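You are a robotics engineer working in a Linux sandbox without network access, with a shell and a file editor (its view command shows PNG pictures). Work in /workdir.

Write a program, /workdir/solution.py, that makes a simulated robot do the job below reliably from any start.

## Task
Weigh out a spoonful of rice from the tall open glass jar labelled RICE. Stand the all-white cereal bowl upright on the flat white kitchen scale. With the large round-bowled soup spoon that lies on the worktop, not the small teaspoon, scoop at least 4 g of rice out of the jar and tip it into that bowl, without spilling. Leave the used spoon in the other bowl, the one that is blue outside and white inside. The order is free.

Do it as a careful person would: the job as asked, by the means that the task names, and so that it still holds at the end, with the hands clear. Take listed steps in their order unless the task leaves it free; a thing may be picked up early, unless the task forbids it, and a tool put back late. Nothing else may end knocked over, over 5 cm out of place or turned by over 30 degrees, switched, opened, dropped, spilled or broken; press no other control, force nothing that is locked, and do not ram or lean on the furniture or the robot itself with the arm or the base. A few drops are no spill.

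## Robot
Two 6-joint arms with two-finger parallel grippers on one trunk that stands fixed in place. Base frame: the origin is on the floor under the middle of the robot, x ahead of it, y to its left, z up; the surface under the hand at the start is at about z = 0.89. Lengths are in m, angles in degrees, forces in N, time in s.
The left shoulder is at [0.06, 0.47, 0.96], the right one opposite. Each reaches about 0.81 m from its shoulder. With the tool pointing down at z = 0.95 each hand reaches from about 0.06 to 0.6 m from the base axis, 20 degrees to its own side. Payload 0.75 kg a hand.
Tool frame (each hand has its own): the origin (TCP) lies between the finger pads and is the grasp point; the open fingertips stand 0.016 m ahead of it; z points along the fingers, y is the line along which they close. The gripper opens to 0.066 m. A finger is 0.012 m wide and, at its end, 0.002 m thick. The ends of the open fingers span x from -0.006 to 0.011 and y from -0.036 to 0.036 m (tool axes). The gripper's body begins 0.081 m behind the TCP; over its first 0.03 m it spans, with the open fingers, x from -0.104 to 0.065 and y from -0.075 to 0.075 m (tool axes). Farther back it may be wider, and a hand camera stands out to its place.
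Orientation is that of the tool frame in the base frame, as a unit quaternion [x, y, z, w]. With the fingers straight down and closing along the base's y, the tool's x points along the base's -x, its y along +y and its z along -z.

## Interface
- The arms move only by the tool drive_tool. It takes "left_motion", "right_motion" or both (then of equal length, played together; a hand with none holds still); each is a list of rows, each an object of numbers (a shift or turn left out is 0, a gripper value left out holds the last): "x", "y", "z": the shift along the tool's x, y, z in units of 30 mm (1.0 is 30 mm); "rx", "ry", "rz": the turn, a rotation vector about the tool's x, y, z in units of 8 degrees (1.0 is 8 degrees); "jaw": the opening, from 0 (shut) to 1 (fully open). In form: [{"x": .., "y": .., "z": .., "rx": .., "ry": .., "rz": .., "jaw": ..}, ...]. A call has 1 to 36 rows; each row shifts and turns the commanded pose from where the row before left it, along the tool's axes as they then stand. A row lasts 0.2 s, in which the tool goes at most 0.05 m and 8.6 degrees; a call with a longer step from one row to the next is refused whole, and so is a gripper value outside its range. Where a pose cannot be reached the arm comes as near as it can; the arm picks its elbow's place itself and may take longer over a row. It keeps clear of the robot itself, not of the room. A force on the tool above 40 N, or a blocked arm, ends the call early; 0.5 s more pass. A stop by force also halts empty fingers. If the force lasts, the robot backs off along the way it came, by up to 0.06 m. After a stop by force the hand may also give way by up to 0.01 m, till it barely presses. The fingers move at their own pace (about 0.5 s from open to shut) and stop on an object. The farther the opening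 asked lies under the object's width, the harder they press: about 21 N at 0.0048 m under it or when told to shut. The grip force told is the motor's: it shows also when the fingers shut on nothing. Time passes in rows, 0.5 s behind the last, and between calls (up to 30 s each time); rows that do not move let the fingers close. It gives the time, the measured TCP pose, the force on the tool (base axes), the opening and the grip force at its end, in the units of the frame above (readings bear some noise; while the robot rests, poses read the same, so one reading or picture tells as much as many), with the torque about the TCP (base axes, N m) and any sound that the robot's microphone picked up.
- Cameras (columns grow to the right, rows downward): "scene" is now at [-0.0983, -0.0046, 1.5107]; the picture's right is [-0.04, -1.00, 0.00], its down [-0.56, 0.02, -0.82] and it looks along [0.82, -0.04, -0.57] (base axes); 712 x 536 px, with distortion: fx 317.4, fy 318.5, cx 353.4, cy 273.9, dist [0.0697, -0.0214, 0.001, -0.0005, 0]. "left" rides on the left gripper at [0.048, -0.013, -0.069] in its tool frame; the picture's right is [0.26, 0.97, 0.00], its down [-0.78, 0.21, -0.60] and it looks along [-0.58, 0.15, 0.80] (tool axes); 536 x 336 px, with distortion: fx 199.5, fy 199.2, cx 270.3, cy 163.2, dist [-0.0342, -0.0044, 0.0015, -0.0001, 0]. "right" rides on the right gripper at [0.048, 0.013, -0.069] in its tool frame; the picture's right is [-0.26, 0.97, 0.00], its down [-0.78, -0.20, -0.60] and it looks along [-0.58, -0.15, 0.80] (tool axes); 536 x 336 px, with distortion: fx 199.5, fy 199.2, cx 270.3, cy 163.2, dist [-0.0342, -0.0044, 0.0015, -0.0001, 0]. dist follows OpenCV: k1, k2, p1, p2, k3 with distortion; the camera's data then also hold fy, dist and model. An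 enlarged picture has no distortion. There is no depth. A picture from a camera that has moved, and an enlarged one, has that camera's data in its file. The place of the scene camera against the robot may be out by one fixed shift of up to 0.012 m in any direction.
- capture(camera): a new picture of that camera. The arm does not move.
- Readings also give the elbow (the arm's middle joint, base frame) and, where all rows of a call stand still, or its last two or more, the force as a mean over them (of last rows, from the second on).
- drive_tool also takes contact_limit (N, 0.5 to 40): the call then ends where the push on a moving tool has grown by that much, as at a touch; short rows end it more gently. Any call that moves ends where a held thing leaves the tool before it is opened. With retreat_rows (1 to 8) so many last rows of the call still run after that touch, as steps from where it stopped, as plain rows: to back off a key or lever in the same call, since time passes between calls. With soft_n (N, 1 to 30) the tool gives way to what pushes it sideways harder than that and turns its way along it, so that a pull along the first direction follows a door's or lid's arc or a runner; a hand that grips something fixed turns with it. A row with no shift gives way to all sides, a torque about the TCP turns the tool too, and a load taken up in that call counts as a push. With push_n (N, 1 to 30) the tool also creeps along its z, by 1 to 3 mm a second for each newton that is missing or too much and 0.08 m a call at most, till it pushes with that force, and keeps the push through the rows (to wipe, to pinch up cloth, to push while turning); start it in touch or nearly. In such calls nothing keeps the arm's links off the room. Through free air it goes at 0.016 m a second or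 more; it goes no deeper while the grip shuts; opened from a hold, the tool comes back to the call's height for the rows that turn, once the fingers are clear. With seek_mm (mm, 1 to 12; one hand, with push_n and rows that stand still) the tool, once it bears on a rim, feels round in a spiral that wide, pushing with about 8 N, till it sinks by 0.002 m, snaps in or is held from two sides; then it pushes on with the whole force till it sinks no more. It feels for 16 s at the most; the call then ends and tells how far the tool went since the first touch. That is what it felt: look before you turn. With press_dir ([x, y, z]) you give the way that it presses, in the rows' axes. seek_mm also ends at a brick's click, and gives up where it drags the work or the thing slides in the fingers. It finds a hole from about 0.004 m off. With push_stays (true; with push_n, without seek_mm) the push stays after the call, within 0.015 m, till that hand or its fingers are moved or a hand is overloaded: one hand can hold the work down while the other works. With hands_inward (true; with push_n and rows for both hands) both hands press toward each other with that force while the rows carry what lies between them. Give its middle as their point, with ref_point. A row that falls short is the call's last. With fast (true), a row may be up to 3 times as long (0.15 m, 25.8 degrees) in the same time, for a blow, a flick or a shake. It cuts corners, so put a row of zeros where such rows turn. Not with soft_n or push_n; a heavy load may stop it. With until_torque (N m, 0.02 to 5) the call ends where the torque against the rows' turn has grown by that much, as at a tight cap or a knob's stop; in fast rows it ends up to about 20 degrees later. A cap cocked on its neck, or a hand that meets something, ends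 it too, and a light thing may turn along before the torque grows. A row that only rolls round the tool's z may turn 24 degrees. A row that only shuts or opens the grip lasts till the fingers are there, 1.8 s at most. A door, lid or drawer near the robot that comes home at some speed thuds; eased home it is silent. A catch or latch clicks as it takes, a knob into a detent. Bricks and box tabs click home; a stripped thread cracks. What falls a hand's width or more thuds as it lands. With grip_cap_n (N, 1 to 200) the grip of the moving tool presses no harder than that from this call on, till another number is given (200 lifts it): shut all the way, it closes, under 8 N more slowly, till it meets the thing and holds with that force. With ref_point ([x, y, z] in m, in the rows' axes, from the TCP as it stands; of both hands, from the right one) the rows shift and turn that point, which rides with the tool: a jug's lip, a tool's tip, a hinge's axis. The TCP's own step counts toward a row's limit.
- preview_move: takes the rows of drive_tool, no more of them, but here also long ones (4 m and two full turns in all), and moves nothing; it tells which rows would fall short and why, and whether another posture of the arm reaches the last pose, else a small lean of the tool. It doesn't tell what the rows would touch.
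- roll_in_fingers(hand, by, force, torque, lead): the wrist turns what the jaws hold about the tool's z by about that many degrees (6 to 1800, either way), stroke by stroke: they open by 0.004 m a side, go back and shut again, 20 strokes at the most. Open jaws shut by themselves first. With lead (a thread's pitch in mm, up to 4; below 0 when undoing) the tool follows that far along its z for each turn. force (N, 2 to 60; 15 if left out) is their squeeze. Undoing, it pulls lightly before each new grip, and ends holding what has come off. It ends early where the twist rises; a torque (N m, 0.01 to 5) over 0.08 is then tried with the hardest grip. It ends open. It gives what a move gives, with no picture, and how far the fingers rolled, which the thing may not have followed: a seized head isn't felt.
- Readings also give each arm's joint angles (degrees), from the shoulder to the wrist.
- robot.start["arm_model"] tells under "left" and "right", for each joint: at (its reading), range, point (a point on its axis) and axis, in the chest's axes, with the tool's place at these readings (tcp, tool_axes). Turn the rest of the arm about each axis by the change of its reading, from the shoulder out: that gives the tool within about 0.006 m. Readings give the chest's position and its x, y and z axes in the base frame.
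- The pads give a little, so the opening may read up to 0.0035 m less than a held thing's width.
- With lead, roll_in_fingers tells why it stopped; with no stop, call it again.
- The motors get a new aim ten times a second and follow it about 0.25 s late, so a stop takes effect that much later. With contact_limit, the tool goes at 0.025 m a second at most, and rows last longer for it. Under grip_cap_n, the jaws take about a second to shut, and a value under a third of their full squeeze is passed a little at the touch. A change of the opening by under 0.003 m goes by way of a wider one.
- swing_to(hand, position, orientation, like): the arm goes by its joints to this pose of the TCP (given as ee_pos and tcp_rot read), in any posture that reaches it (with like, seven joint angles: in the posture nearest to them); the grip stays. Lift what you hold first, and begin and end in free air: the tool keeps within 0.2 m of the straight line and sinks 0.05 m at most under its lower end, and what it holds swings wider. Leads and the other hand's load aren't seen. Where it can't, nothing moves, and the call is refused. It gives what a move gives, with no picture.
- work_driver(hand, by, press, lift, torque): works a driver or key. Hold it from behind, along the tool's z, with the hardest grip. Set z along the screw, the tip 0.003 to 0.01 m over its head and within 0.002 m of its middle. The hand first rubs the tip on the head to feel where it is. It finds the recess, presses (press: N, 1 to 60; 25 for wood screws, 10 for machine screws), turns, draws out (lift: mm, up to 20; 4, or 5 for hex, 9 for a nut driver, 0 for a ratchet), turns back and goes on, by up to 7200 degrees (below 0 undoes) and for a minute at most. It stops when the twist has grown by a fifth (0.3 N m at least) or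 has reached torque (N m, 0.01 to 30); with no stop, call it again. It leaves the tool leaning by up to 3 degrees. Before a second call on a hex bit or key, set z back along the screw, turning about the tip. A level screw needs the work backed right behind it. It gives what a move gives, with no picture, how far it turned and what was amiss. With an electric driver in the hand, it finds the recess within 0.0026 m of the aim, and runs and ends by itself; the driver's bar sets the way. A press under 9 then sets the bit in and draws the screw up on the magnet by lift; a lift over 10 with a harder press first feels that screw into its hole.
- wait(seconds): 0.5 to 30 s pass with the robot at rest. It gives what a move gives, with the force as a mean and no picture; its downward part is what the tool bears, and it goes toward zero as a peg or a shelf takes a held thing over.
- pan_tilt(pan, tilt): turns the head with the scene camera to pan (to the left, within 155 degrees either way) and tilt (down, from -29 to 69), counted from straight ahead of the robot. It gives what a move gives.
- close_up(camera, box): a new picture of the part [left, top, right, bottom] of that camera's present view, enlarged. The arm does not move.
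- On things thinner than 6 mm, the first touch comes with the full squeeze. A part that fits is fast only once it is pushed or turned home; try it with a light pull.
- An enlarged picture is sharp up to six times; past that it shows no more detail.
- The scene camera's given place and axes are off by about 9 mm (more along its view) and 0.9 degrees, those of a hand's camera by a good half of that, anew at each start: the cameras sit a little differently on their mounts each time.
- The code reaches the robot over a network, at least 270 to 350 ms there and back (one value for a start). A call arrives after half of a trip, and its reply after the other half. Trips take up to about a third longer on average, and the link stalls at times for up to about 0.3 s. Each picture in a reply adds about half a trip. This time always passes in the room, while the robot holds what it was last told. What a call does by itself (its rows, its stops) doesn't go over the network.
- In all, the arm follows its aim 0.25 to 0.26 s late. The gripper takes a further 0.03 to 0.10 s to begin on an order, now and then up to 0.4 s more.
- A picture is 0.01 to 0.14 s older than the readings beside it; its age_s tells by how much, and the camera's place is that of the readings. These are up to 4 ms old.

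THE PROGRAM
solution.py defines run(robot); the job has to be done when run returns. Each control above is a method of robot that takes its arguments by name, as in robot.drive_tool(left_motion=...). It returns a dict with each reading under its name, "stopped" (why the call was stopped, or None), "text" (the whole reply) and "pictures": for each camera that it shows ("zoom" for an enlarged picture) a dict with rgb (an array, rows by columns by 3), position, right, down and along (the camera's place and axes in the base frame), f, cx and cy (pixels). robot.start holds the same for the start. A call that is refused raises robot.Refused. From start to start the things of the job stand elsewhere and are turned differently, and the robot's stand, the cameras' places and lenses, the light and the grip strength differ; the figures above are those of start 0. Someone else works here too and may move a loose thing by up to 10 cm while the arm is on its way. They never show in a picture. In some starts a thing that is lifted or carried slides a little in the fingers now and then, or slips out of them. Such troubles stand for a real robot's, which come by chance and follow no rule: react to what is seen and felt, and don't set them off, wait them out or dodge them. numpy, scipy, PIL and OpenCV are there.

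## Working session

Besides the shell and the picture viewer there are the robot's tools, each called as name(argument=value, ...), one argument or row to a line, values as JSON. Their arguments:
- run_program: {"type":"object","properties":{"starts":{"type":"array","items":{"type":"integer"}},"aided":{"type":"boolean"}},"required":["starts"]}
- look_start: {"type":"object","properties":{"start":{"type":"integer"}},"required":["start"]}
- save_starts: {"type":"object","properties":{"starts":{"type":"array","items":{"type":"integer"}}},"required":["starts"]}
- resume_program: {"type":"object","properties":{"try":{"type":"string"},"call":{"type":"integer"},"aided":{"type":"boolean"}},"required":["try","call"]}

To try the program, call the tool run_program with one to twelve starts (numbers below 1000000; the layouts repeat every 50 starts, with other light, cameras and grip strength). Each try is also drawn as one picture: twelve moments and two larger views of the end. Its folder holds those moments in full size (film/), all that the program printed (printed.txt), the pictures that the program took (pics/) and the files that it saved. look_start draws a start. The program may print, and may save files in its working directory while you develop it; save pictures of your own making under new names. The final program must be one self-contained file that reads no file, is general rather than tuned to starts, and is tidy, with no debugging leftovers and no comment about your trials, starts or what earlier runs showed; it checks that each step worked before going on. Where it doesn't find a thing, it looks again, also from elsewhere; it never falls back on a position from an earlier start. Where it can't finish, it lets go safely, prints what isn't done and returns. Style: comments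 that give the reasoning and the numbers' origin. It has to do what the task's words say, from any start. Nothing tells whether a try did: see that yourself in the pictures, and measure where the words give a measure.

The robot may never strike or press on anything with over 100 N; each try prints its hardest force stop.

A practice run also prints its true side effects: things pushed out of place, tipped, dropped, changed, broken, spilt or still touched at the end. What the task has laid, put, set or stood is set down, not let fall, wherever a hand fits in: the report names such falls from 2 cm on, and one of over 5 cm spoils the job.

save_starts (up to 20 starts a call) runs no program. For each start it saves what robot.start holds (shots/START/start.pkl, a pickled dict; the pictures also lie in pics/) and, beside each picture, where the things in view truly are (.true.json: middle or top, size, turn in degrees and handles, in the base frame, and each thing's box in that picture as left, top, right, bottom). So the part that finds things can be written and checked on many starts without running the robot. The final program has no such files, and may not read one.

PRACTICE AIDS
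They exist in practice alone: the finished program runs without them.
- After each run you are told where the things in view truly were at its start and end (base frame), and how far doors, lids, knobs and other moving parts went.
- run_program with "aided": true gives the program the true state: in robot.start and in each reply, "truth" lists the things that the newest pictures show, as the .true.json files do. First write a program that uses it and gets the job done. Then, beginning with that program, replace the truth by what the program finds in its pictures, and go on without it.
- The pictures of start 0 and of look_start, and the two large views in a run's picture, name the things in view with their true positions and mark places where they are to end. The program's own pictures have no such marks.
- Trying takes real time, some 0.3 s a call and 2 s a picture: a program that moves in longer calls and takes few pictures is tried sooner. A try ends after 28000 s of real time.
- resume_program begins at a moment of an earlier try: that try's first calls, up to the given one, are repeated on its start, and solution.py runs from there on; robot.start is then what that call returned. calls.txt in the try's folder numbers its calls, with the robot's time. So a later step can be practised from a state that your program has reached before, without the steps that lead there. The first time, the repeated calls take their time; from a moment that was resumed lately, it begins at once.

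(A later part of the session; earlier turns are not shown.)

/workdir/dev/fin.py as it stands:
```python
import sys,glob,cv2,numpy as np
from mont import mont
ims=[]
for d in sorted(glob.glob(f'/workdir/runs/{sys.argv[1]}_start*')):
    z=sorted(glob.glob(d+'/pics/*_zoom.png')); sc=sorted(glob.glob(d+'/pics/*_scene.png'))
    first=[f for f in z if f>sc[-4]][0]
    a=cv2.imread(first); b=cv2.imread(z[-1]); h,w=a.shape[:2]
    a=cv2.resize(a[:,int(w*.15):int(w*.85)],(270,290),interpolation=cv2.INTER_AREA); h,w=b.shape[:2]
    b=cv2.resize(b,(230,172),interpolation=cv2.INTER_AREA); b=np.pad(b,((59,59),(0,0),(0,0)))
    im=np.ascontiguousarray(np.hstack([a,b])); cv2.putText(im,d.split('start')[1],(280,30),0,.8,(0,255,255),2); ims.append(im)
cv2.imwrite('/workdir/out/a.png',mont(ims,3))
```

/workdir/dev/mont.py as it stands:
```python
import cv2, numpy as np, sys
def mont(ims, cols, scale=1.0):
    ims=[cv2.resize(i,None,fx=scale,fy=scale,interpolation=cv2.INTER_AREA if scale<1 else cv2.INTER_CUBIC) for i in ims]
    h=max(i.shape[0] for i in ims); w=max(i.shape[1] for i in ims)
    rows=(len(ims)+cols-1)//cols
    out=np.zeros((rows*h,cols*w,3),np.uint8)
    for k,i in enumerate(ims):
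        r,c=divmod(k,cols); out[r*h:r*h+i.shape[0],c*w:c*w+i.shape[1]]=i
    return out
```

View /workdir/out/a.png

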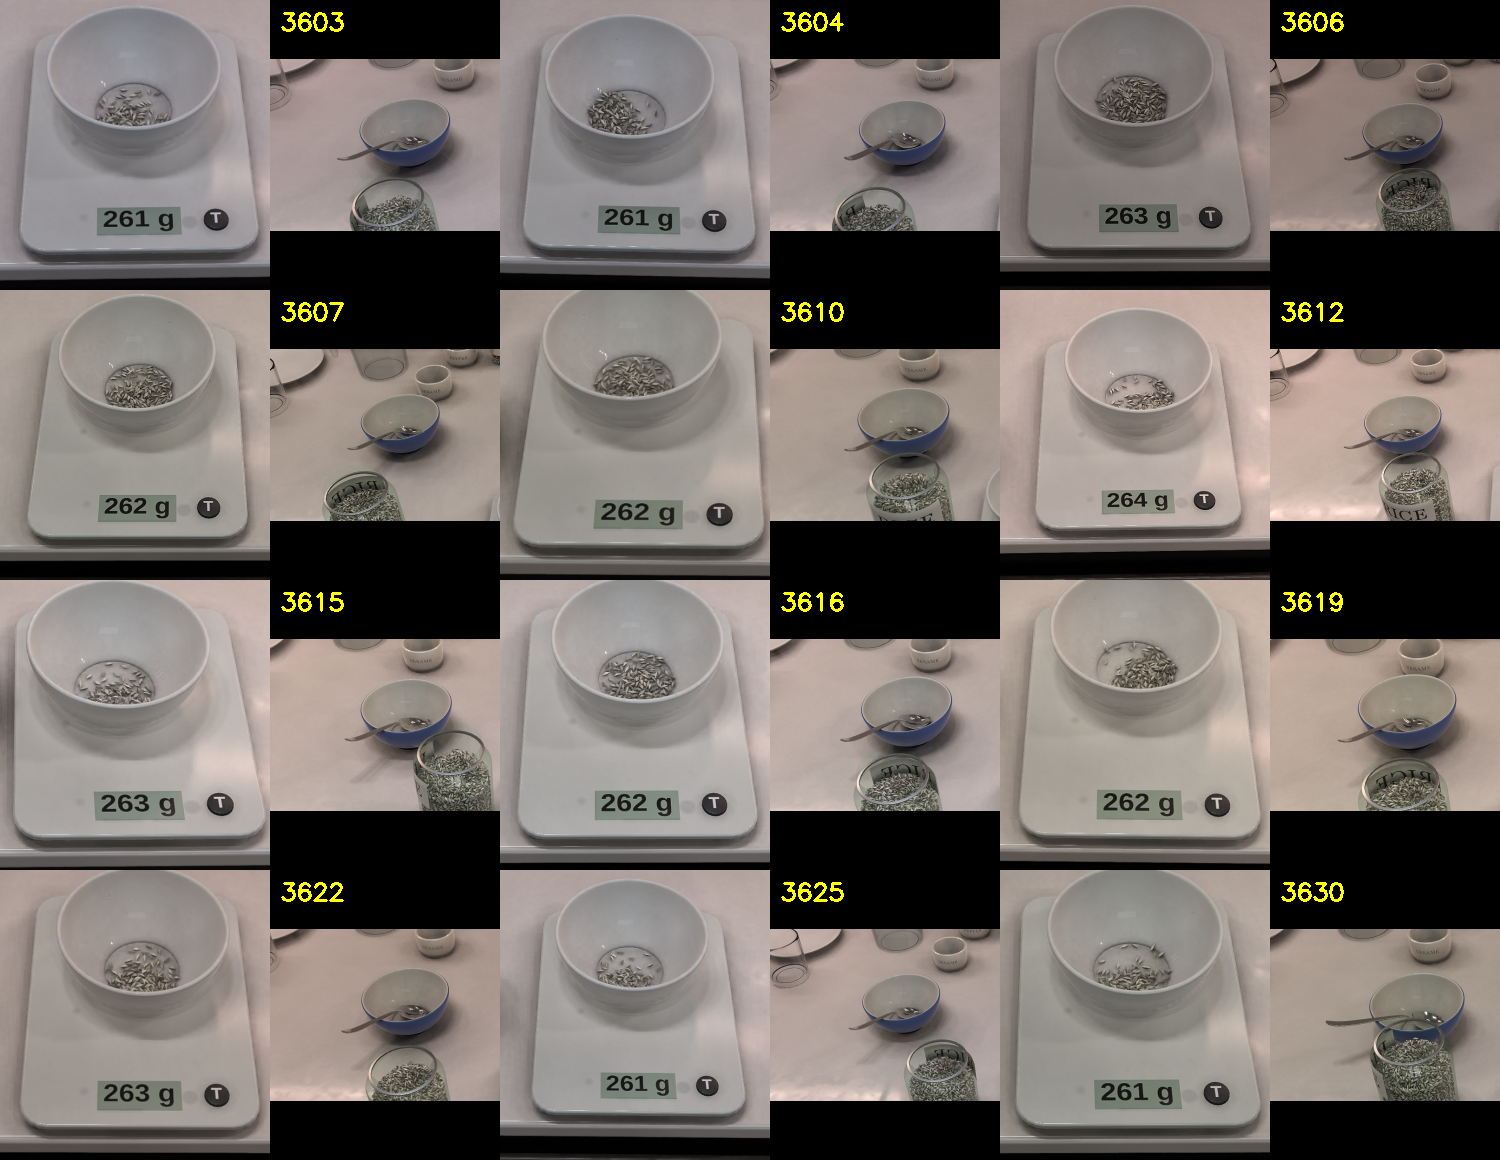

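run_program(
  starts=[3634,3636,3637,3641,3644,3645,3647,3671,3678,3688,3690,3692],
)

```text
start 3634: the program ran to its end; ended at 212 s after 126 calls; force stops 0; side effects: none; picture: runs/066_start3634/film.png
truly, at the start (base frame, m): cereal bowl middle [0.467, -0.327, 0.921], turned -126.0 degrees; kitchen scale pan top [0.378, -0.12, 0.908], turned -90.0 degrees; soup spoon middle [0.41, 0.282, 0.899], turned -87.0 degrees; rice jar middle [0.363, 0.111, 0.969], turned 90.0 degrees; cereal bowl middle [0.567, 0.14, 0.921], turned 157.0 degrees; kitchen scale tare button middle [0.274, -0.175, 0.909], slid to -0.0 (shut 0.0, open 0.002); kitchen scale middle [0.36, -0.12, 0.899], turned -90.0 degrees
truly, at the end (base frame, m): cereal bowl middle [0.382, -0.126, 0.939], turned -97.0 degrees; kitchen scale pan top [0.378, -0.12, 0.908], turned -90.0 degrees; soup spoon middle [0.53, 0.176, 0.945], turned -44.0 degrees; rice jar middle [0.363, 0.111, 0.969], turned 90.0 degrees; cereal bowl middle [0.567, 0.14, 0.921], turned 157.0 degrees; teaspoon middle [0.52, 0.75, 0.897], turned -90.0 degrees; mug middle [0.61, 0.502, 0.937], turned -90.0 degrees; kettle switch middle [0.613, 0.713, 0.928], turned to 0.0 degrees (shut 0.0, open 14.0)
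truly, parts that move: kitchen scale tare button slides from 0 (shut) to 2 (open) mm: -0 at the start, -0 to -0 on the way, -0 at the end; kettle switch turns from 0 (shut) to 14 (open) degrees: 0 at the start, 0 to 0 on the way, 0 at the end; cutlery drawer slides from 0 (shut) to 420 (open) mm: 0 at the start, 0 to 0 on the way, 0 at the end; cloth drawer slides from 0 (shut) to 420 (open) mm: 0 at the start, 0 to 0 on the way, 0 at the end
Looking again: the white bowl isn't where it was seen.

start 3636: the program ran to its end; ended at 199 s after 127 calls; force stops 0; side effects: none; picture: runs/066_start3636/film.png
truly, at the start (base frame, m): cereal bowl middle [0.505, -0.243, 0.921], turned 99.0 degrees; kitchen scale pan top [0.378, -0.02, 0.908], turned -90.0 degrees; soup spoon middle [0.459, 0.318, 0.899], turned -76.0 degrees; rice jar middle [0.352, 0.14, 0.969], turned 5.0 degrees; cereal bowl middle [0.593, 0.204, 0.921], turned -165.0 degrees; kitchen scale tare button middle [0.274, -0.075, 0.909], slid to -0.0 (shut 0.0, open 0.002); kitchen scale middle [0.36, -0.02, 0.899], turned -90.0 degrees
truly, at the end (base frame, m): cereal bowl middle [0.385, -0.019, 0.939], turned 128.0 degrees; kitchen scale pan top [0.378, -0.02, 0.908], turned -90.0 degrees; soup spoon middle [0.547, 0.228, 0.945], turned -26.0 degrees; rice jar middle [0.352, 0.14, 0.969], turned 5.0 degrees; cereal bowl middle [0.593, 0.204, 0.921], turned -165.0 degrees; over-door hook middle [0.277, -0.778, 0.826], turned -90.0 degrees; mug middle [0.61, 0.602, 0.937], turned -90.0 degrees; tea towel loop middle [0.272, -0.778, 0.797], turned -90.0 degrees; teaspoon middle [0.52, 0.85, 0.897], turned -90.0 degrees
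truly, parts that move: kitchen scale tare button slides from 0 (shut) to 2 (open) mm: -0 at the start, -0 to -0 on the way, -0 at the end; cutlery drawer slides from 0 (shut) to 420 (open) mm: 0 at the start, 0 to 0 on the way, 0 at the end; cloth drawer slides from 0 (shut) to 420 (open) mm: 0 at the start, 0 to 0 on the way, 0 at the end
Looking again: the white bowl isn't where it was seen.

start 3637: the program ran to its end; ended at 251 s after 149 calls; force stops 0; side effects: none; picture: runs/066_start3637/film.png
truly, at the start (base frame, m): cereal bowl middle [0.399, -0.402, 0.921], turned 48.0 degrees; kitchen scale pan top [0.378, -0.07, 0.908], turned -90.0 degrees; soup spoon middle [0.462, 0.281, 0.899], turned -173.0 degrees; rice jar middle [0.362, 0.092, 0.969], turned -151.0 degrees; cereal bowl middle [0.566, 0.147, 0.921], turned 167.0 degrees; kitchen scale tare button middle [0.274, -0.125, 0.909], slid to -0.0 (shut 0.0, open 0.002); kitchen scale middle [0.36, -0.07, 0.899], turned -90.0 degrees; mug middle [0.61, 0.552, 0.937], turned -90.0 degrees
truly, at the end (base frame, m): cereal bowl middle [0.374, -0.066, 0.939], turned 79.0 degrees; kitchen scale pan top [0.378, -0.07, 0.908], turned -90.0 degrees; soup spoon middle [0.522, 0.174, 0.945], turned -31.0 degrees; rice jar middle [0.362, 0.092, 0.969], turned -151.0 degrees; cereal bowl middle [0.566, 0.147, 0.921], turned 167.0 degrees; teaspoon middle [0.52, 0.8, 0.897], turned -90.0 degrees; mug middle [0.61, 0.552, 0.937], turned -90.0 degrees
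truly, parts that move: kitchen scale tare button slides from 0 (shut) to 2 (open) mm: -0 at the start, -0 to -0 on the way, -0 at the end; cutlery drawer slides from 0 (shut) to 420 (open) mm: 0 at the start, 0 to 0 on the way, 0 at the end; cloth drawer slides from 0 (shut) to 420 (open) mm: 0 at the start, 0 to 0 on the way, 0 at the end

start 3641: the program ran to its end; ended at 355 s after 220 calls; force stops 0; side effects: none; picture: runs/066_start3641/film.png
truly, at the start (base frame, m): cereal bowl middle [0.554, -0.326, 0.921], turned -133.0 degrees; kitchen scale pan top [0.428, -0.02, 0.908], turned -90.0 degrees; soup spoon middle [0.458, 0.327, 0.899], turned 148.0 degrees; rice jar middle [0.413, 0.171, 0.969], turned -59.0 degrees; cereal bowl middle [0.642, 0.248, 0.921], turned -7.0 degrees; kitchen scale tare button middle [0.324, -0.075, 0.909], slid to -0.0 (shut 0.0, open 0.002); kitchen scale middle [0.41, -0.02, 0.899], turned -90.0 degrees
truly, at the end (base frame, m): cereal bowl middle [0.424, -0.015, 0.939], turned -89.0 degrees; kitchen scale pan top [0.428, -0.02, 0.908], turned -90.0 degrees; soup spoon middle [0.597, 0.272, 0.945], turned -19.0 degrees; rice jar middle [0.413, 0.171, 0.969], turned -59.0 degrees; cereal bowl middle [0.642, 0.248, 0.921], turned -7.0 degrees; over-door hook middle [0.327, -0.778, 0.826], turned -90.0 degrees; tea towel loop middle [0.322, -0.778, 0.797], turned -90.0 degrees
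truly, parts that move: kitchen scale tare button slides from 0 (shut) to 2 (open) mm: -0 at the start, -0 to -0 on the way, -0 at the end; small tongs arm turns from 0 (shut) to 3 (open) degrees: -0 at the start, -0 to -0 on the way, -0 at the end; cutlery drawer slides from 0 (shut) to 420 (open) mm: 0 at the start, 0 to 0 on the way, 0 at the end; cloth drawer slides from 0 (shut) to 420 (open) mm: 0 at the start, 0 to 0 on the way, 0 at the end
Looking again: the white bowl is no longer where it was.
Looking again: the spoon isn't where it was seen.
Looking again: the spoon isn't where it was seen.

start 3644: the program ran to its end; ended at 264 s after 165 calls; force stops 0; side effects: none; picture: runs/066_start3644/film.png
truly, at the start (base frame, m): cereal bowl middle [0.525, -0.255, 0.921], turned 116.0 degrees; kitchen scale pan top [0.478, -0.02, 0.908], turned -90.0 degrees; soup spoon middle [0.487, 0.326, 0.899], turned -95.0 degrees; rice jar middle [0.387, 0.193, 0.969], turned 102.0 degrees; cereal bowl middle [0.61, 0.22, 0.921], turned -90.0 degrees; kitchen scale tare button middle [0.374, -0.075, 0.909], slid to -0.0 (shut 0.0, open 0.002); kitchen scale middle [0.46, -0.02, 0.899], turned -90.0 degrees
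truly, at the end (base frame, m): cereal bowl middle [0.481, -0.013, 0.939], turned 144.0 degrees; kitchen scale pan top [0.478, -0.02, 0.908], turned -90.0 degrees; soup spoon middle [0.562, 0.241, 0.945], turned -25.0 degrees; rice jar middle [0.387, 0.193, 0.969], turned 102.0 degrees; cereal bowl middle [0.61, 0.22, 0.921], turned -90.0 degrees; over-door hook middle [0.377, -0.778, 0.826], turned -90.0 degrees; tea towel loop middle [0.372, -0.778, 0.797], turned -90.0 degrees
truly, parts that move: kitchen scale tare button slides from 0 (shut) to 2 (open) mm: -0 at the start, -0 to -0 on the way, -0 at the end; cutlery drawer slides from 0 (shut) to 420 (open) mm: 0 at the start, 0 to 0 on the way, 0 at the end; cloth drawer slides from 0 (shut) to 420 (open) mm: 0 at the start, 0 to 0 on the way, 0 at the end
Looking again: the white bowl isn't where it was seen.
Looking again: the spoon isn't where it was seen.

start 3645: the program ran to its end; ended at 251 s after 145 calls; force stops 0; side effects: none; picture: runs/066_start3645/film.png
truly, at the start (base frame, m): cereal bowl middle [0.475, -0.39, 0.921], turned -149.0 degrees; kitchen scale pan top [0.378, -0.07, 0.908], turned -90.0 degrees; soup spoon middle [0.401, 0.294, 0.899], turned -179.0 degrees; rice jar middle [0.284, 0.084, 0.969], turned -93.0 degrees; cereal bowl middle [0.494, 0.161, 0.921], turned 117.0 degrees; kitchen scale tare button middle [0.274, -0.125, 0.909], slid to -0.0 (shut 0.0, open 0.002); kitchen scale middle [0.36, -0.07, 0.899], turned -90.0 degrees; mug middle [0.61, 0.552, 0.937], turned -90.0 degrees
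truly, at the end (base frame, m): cereal bowl middle [0.387, -0.075, 0.939], turned -114.0 degrees; kitchen scale pan top [0.378, -0.07, 0.908], turned -90.0 degrees; soup spoon middle [0.45, 0.189, 0.946], turned -36.0 degrees; rice jar middle [0.284, 0.084, 0.969], turned -93.0 degrees; cereal bowl middle [0.494, 0.161, 0.921], turned 117.0 degrees; teaspoon middle [0.52, 0.8, 0.897], turned -90.0 degrees; over-door hook middle [0.277, -0.828, 0.826], turned -90.0 degrees; mug middle [0.61, 0.552, 0.937], turned -90.0 degrees
truly, parts that move: kitchen scale tare button slides from 0 (shut) to 2 (open) mm: -0 at the start, -0 to -0 on the way, -0 at the end; cutlery drawer slides from 0 (shut) to 420 (open) mm: 0 at the start, 0 to 0 on the way, 0 at the end; cloth drawer slides from 0 (shut) to 420 (open) mm: 0 at the start, 0 to 0 on the way, 0 at the end

start 3647: the program ran to its end; ended at 189 s after 109 calls; force stops 0; side effects: none; picture: runs/066_start3647/film.png
truly, at the start (base frame, m): cereal bowl middle [0.469, -0.302, 0.921], turned -64.0 degrees; kitchen scale pan top [0.378, -0.02, 0.908], turned -90.0 degrees; soup spoon middle [0.38, 0.361, 0.899], turned -83.0 degrees; rice jar middle [0.297, 0.158, 0.969], turned -44.0 degrees; cereal bowl middle [0.51, 0.22, 0.921], turned -90.0 degrees; kitchen scale tare button middle [0.274, -0.075, 0.909], slid to -0.0 (shut 0.0, open 0.002); kitchen scale middle [0.36, -0.02, 0.899], turned -90.0 degrees
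truly, at the end (base frame, m): cereal bowl middle [0.384, -0.017, 0.939], turned -36.0 degrees; kitchen scale pan top [0.378, -0.02, 0.908], turned -90.0 degrees; soup spoon middle [0.465, 0.244, 0.945], turned -29.0 degrees; rice jar middle [0.297, 0.158, 0.969], turned -44.0 degrees; cereal bowl middle [0.51, 0.22, 0.921], turned -90.0 degrees; over-door hook middle [0.277, -0.778, 0.826], turned -90.0 degrees; mug middle [0.61, 0.602, 0.937], turned -90.0 degrees; tea towel loop middle [0.272, -0.778, 0.797], turned -90.0 degrees; teaspoon middle [0.52, 0.85, 0.897], turned -90.0 degrees
truly, parts that move: kitchen scale tare button slides from 0 (shut) to 2 (open) mm: -0 at the start, -0 to -0 on the way, -0 at the end; cutlery drawer slides from 0 (shut) to 420 (open) mm: 0 at the start, 0 to 0 on the way, 0 at the end; cloth drawer slides from 0 (shut) to 420 (open) mm: 0 at the start, 0 to 0 on the way, 0 at the end

start 3671: the program ran to its end; ended at 247 s after 136 calls; force stops 0; side effects: none; picture: runs/066_start3671/film.png
truly, at the start (base frame, m): cereal bowl middle [0.452, -0.325, 0.921], turned 141.0 degrees; kitchen scale pan top [0.428, -0.02, 0.908], turned -90.0 degrees; soup spoon middle [0.432, 0.321, 0.899], turned 75.0 degrees; rice jar middle [0.348, 0.153, 0.969], turned -48.0 degrees; cereal bowl middle [0.56, 0.22, 0.921], turned -90.0 degrees; kitchen scale tare button middle [0.324, -0.075, 0.909], slid to -0.0 (shut 0.0, open 0.002); kitchen scale middle [0.41, -0.02, 0.899], turned -90.0 degrees
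truly, at the end (base frame, m): cereal bowl middle [0.429, -0.02, 0.939], turned 166.0 degrees; kitchen scale pan top [0.428, -0.02, 0.908], turned -90.0 degrees; soup spoon middle [0.513, 0.243, 0.945], turned -28.0 degrees; rice jar middle [0.348, 0.153, 0.969], turned -48.0 degrees; cereal bowl middle [0.56, 0.22, 0.921], turned -90.0 degrees; over-door hook middle [0.327, -0.778, 0.826], turned -90.0 degrees; tea towel loop middle [0.322, -0.778, 0.797], turned -90.0 degrees
truly, parts that move: kitchen scale tare button slides from 0 (shut) to 2 (open) mm: -0 at the start, -0 to -0 on the way, -0 at the end; cutlery drawer slides from 0 (shut) to 420 (open) mm: 0 at the start, 0 to 0 on the way, 0 at the end; cloth drawer slides from 0 (shut) to 420 (open) mm: 0 at the start, 0 to 0 on the way, 0 at the end

start 3678: the program ran to its end; ended at 227 s after 135 calls; force stops 0; side effects: none; picture: runs/066_start3678/film.png
truly, at the start (base frame, m): cereal bowl middle [0.417, -0.364, 0.921], turned -155.0 degrees; kitchen scale pan top [0.378, -0.02, 0.908], turned -90.0 degrees; soup spoon middle [0.419, 0.333, 0.899], turned 39.0 degrees; rice jar middle [0.354, 0.16, 0.969], turned -80.0 degrees; cereal bowl middle [0.606, 0.202, 0.921], turned -165.0 degrees; kitchen scale tare button middle [0.274, -0.075, 0.909], slid to -0.0 (shut 0.0, open 0.002); kitchen scale middle [0.36, -0.02, 0.899], turned -90.0 degrees
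truly, at the end (base frame, m): cereal bowl middle [0.383, -0.013, 0.939], turned -114.0 degrees; kitchen scale pan top [0.378, -0.02, 0.908], turned -90.0 degrees; soup spoon middle [0.558, 0.222, 0.945], turned -24.0 degrees; rice jar middle [0.354, 0.16, 0.969], turned -80.0 degrees; cereal bowl middle [0.606, 0.202, 0.921], turned -165.0 degrees; over-door hook middle [0.277, -0.778, 0.826], turned -90.0 degrees; mug middle [0.61, 0.602, 0.937], turned -90.0 degrees; tea towel loop middle [0.272, -0.778, 0.797], turned -90.0 degrees; teaspoon middle [0.52, 0.85, 0.897], turned -90.0 degrees
truly, parts that move: kitchen scale tare button slides from 0 (shut) to 2 (open) mm: -0 at the start, -0 to -0 on the way, -0 at the end; cutlery drawer slides from 0 (shut) to 420 (open) mm: 0 at the start, 0 to 0 on the way, 0 at the end; cloth drawer slides from 0 (shut) to 420 (open) mm: 0 at the start, 0 to 0 on the way, 0 at the end

start 3688: the program ran to its end; ended at 221 s after 121 calls; force stops 0; side effects: none; picture: runs/066_start3688/film.png
truly, at the start (base frame, m): cereal bowl middle [0.429, -0.384, 0.921], turned 47.0 degrees; kitchen scale pan top [0.428, -0.07, 0.908], turned -90.0 degrees; soup spoon middle [0.405, 0.266, 0.899], turned -2.0 degrees; rice jar middle [0.4, 0.101, 0.969], turned -154.0 degrees; cereal bowl middle [0.598, 0.133, 0.921], turned 166.0 degrees; kitchen scale tare button middle [0.324, -0.125, 0.909], slid to -0.0 (shut 0.0, open 0.002); kitchen scale middle [0.41, -0.07, 0.899], turned -90.0 degrees
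truly, at the end (base frame, m): cereal bowl middle [0.429, -0.065, 0.939], turned 79.0 degrees; kitchen scale pan top [0.428, -0.07, 0.908], turned -90.0 degrees; soup spoon middle [0.564, 0.173, 0.945], turned -50.0 degrees; rice jar middle [0.4, 0.101, 0.969], turned -154.0 degrees; cereal bowl middle [0.598, 0.133, 0.921], turned 166.0 degrees; over-door hook middle [0.327, -0.828, 0.826], turned -90.0 degrees
truly, parts that move: kitchen scale tare button slides from 0 (shut) to 2 (open) mm: -0 at the start, -0 to -0 on the way, -0 at the end; cutlery drawer slides from 0 (shut) to 420 (open) mm: 0 at the start, 0 to 0 on the way, 0 at the end

start 3690: the program ran to its end; ended at 199 s after 114 calls; force stops 0; side effects: none; picture: runs/066_start3690/film.png
truly, at the start (base frame, m): cereal bowl middle [0.461, -0.293, 0.921], turned -28.0 degrees; kitchen scale pan top [0.428, -0.07, 0.908], turned -90.0 degrees; soup spoon middle [0.452, 0.328, 0.899], turned -124.0 degrees; rice jar middle [0.367, 0.16, 0.969], turned 46.0 degrees; cereal bowl middle [0.612, 0.196, 0.921], turned -98.0 degrees; kitchen scale tare button middle [0.324, -0.125, 0.909], slid to -0.0 (shut 0.0, open 0.002); kitchen scale middle [0.41, -0.07, 0.899], turned -90.0 degrees
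truly, at the end (base frame, m): cereal bowl middle [0.428, -0.067, 0.939], turned -6.0 degrees; kitchen scale pan top [0.428, -0.07, 0.908], turned -90.0 degrees; soup spoon middle [0.565, 0.218, 0.945], turned -27.0 degrees; rice jar middle [0.367, 0.16, 0.969], turned 46.0 degrees; cereal bowl middle [0.612, 0.196, 0.921], turned -98.0 degrees; over-door hook middle [0.327, -0.828, 0.826], turned -90.0 degrees
truly, parts that move: kitchen scale tare button slides from 0 (shut) to 2 (open) mm: -0 at the start, -0 to -0 on the way, -0 at the end; cutlery drawer slides from 0 (shut) to 420 (open) mm: 0 at the start, 0 to 0 on the way, 0 at the end; cloth drawer slides from 0 (shut) to 420 (open) mm: 0 at the start, 0 to 0 on the way, 0 at the end

start 3692: the program ran to its end; ended at 464 s after 293 calls; force stops 0; side effects: none; picture: runs/066_start3692/film.png
truly, at the start (base frame, m): cereal bowl middle [0.449, -0.316, 0.921], turned 70.0 degrees; kitchen scale pan top [0.378, -0.02, 0.908], turned -90.0 degrees; soup spoon middle [0.374, 0.319, 0.899], turned 94.0 degrees; rice jar middle [0.332, 0.157, 0.969], turned -68.0 degrees; cereal bowl middle [0.568, 0.262, 0.921], turned 124.0 degrees; kitchen scale tare button middle [0.274, -0.075, 0.909], slid to -0.0 (shut 0.0, open 0.002); kitchen scale middle [0.36, -0.02, 0.899], turned -90.0 degrees
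truly, at the end (base frame, m): cereal bowl middle [0.383, -0.011, 0.939], turned 105.0 degrees; kitchen scale pan top [0.378, -0.02, 0.908], turned -90.0 degrees; soup spoon middle [0.521, 0.28, 0.945], turned -20.0 degrees; rice jar middle [0.332, 0.157, 0.969], turned -68.0 degrees; cereal bowl middle [0.568, 0.262, 0.921], turned 123.0 degrees; over-door hook middle [0.277, -0.778, 0.826], turned -90.0 degrees; mug middle [0.61, 0.602, 0.937], turned -90.0 degrees; tea towel loop middle [0.272, -0.778, 0.797], turned -90.0 degrees; teaspoon middle [0.52, 0.85, 0.897], turned -90.0 degrees
truly, parts that move: kitchen scale tare button slides from 0 (shut) to 2 (open) mm: -0 at the start, -0 to -0 on the way, -0 at the end; cutlery drawer slides from 0 (shut) to 420 (open) mm: 0 at the start, 0 to 0 on the way, 0 at the end; cloth drawer slides from 0 (shut) to 420 (open) mm: 0 at the start, 0 to 0 on the way, 0 at the end
Looking again: the white bowl isn't where it was seen.
Looking again: the left hand lost its hold.
Looking again: the left hand lost its hold.
Looking again: the left hand missed its grip.
```

```bash
cd /workdir/dev; python3 fin.py 066
```

```text
(no output)
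```

View /workdir/out/a.png

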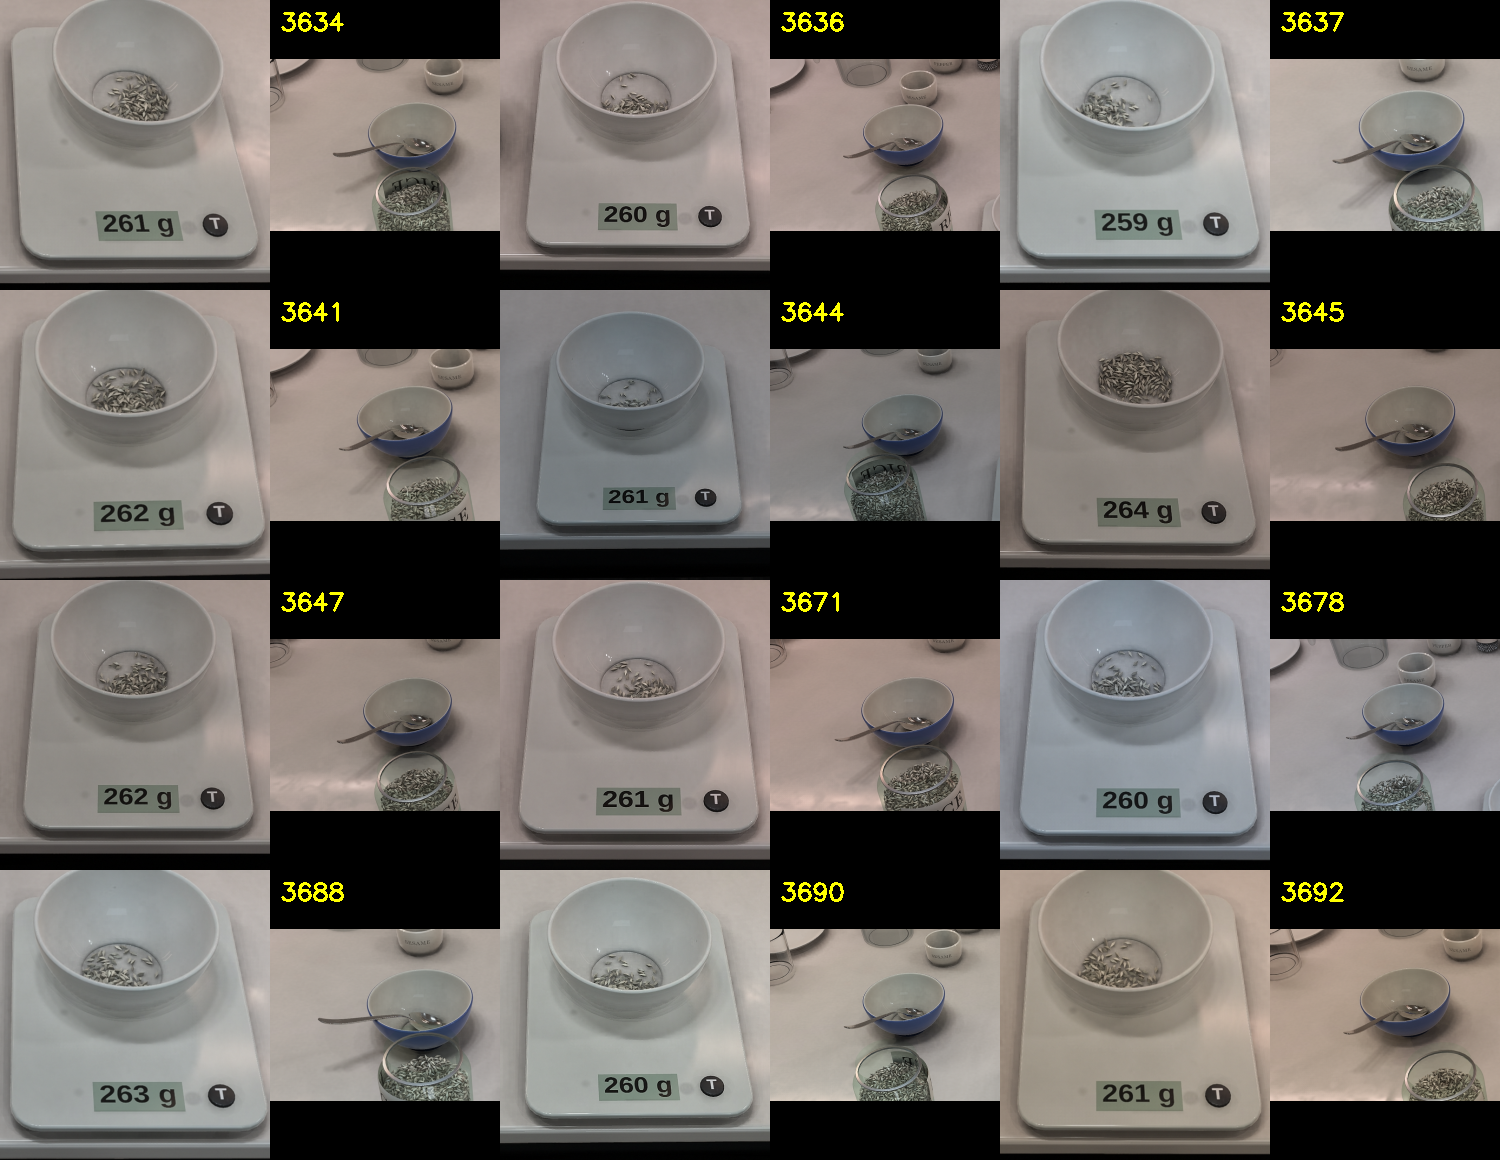

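```bash
cd /workdir; cmp solution.py dev/core.py && cmp solution.py runs/066_start3692/solution.py && cmp solution.py runs/064_start3400/solution.py && echo "same as tried"; python3 dev/lint.py; grep -nE "^(import|from) " solution.py; grep -nE "open\(|pickle|imread|imwrite|np\.load|time\.sleep|print\(" solution.py; sed -n 1,16p solution.py; cat runs/06[456]_*/printed.txt | sort | uniq -c
```

```text
same as tried
long []
unused in display_shape {'eye'}
attr never read set()
blank runs [] trailing 0
[]
13:from collections import namedtuple
14:from contextlib import suppress
15:from functools import lru_cache
16:from itertools import product
18:import cv2
19:import numpy as np
20:from scipy.optimize import least_squares
21:from scipy.spatial.transform import Rotation
1501:            print("Not done: the white bowl doesn't stand on the scale.")
1503:            print(f"Not done: only {self.grams} g of rice are in the white bowl.")
1505:            print("Not done: the spoon doesn't lie in the blue bowl.")
1515:            print(f"Looking again: {setback}.")
"""Weigh out a spoonful of rice.

The right hand stands the white bowl on the scale and then holds its camera as a
second eye beside the scene camera. The left hand takes the soup spoon, scoops,
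tips the rice into the bowl till the scale shows enough, and lays the spoon in
the blue bowl.

The arms lie up to 2 cm and 6 degrees from where they are read, so every close
move is steered by pictures taken just before it: the outline of each thing is
fitted to the edges in them. Poses are 4 x 4 matrices in the base frame; lengths
are in m and angles in degrees.
"""
from collections import namedtuple
from contextlib import suppress
from functools import lru_cache
from itertools import product
      2 Looking again: the left hand lost its hold.
      1 Looking again: the left hand missed its grip.
      5 Looking again: the spoon isn't where it was seen.
      4 Looking again: the white bowl is no longer where it was.
     13 Looking again: the white bowl isn't where it was seen.
```

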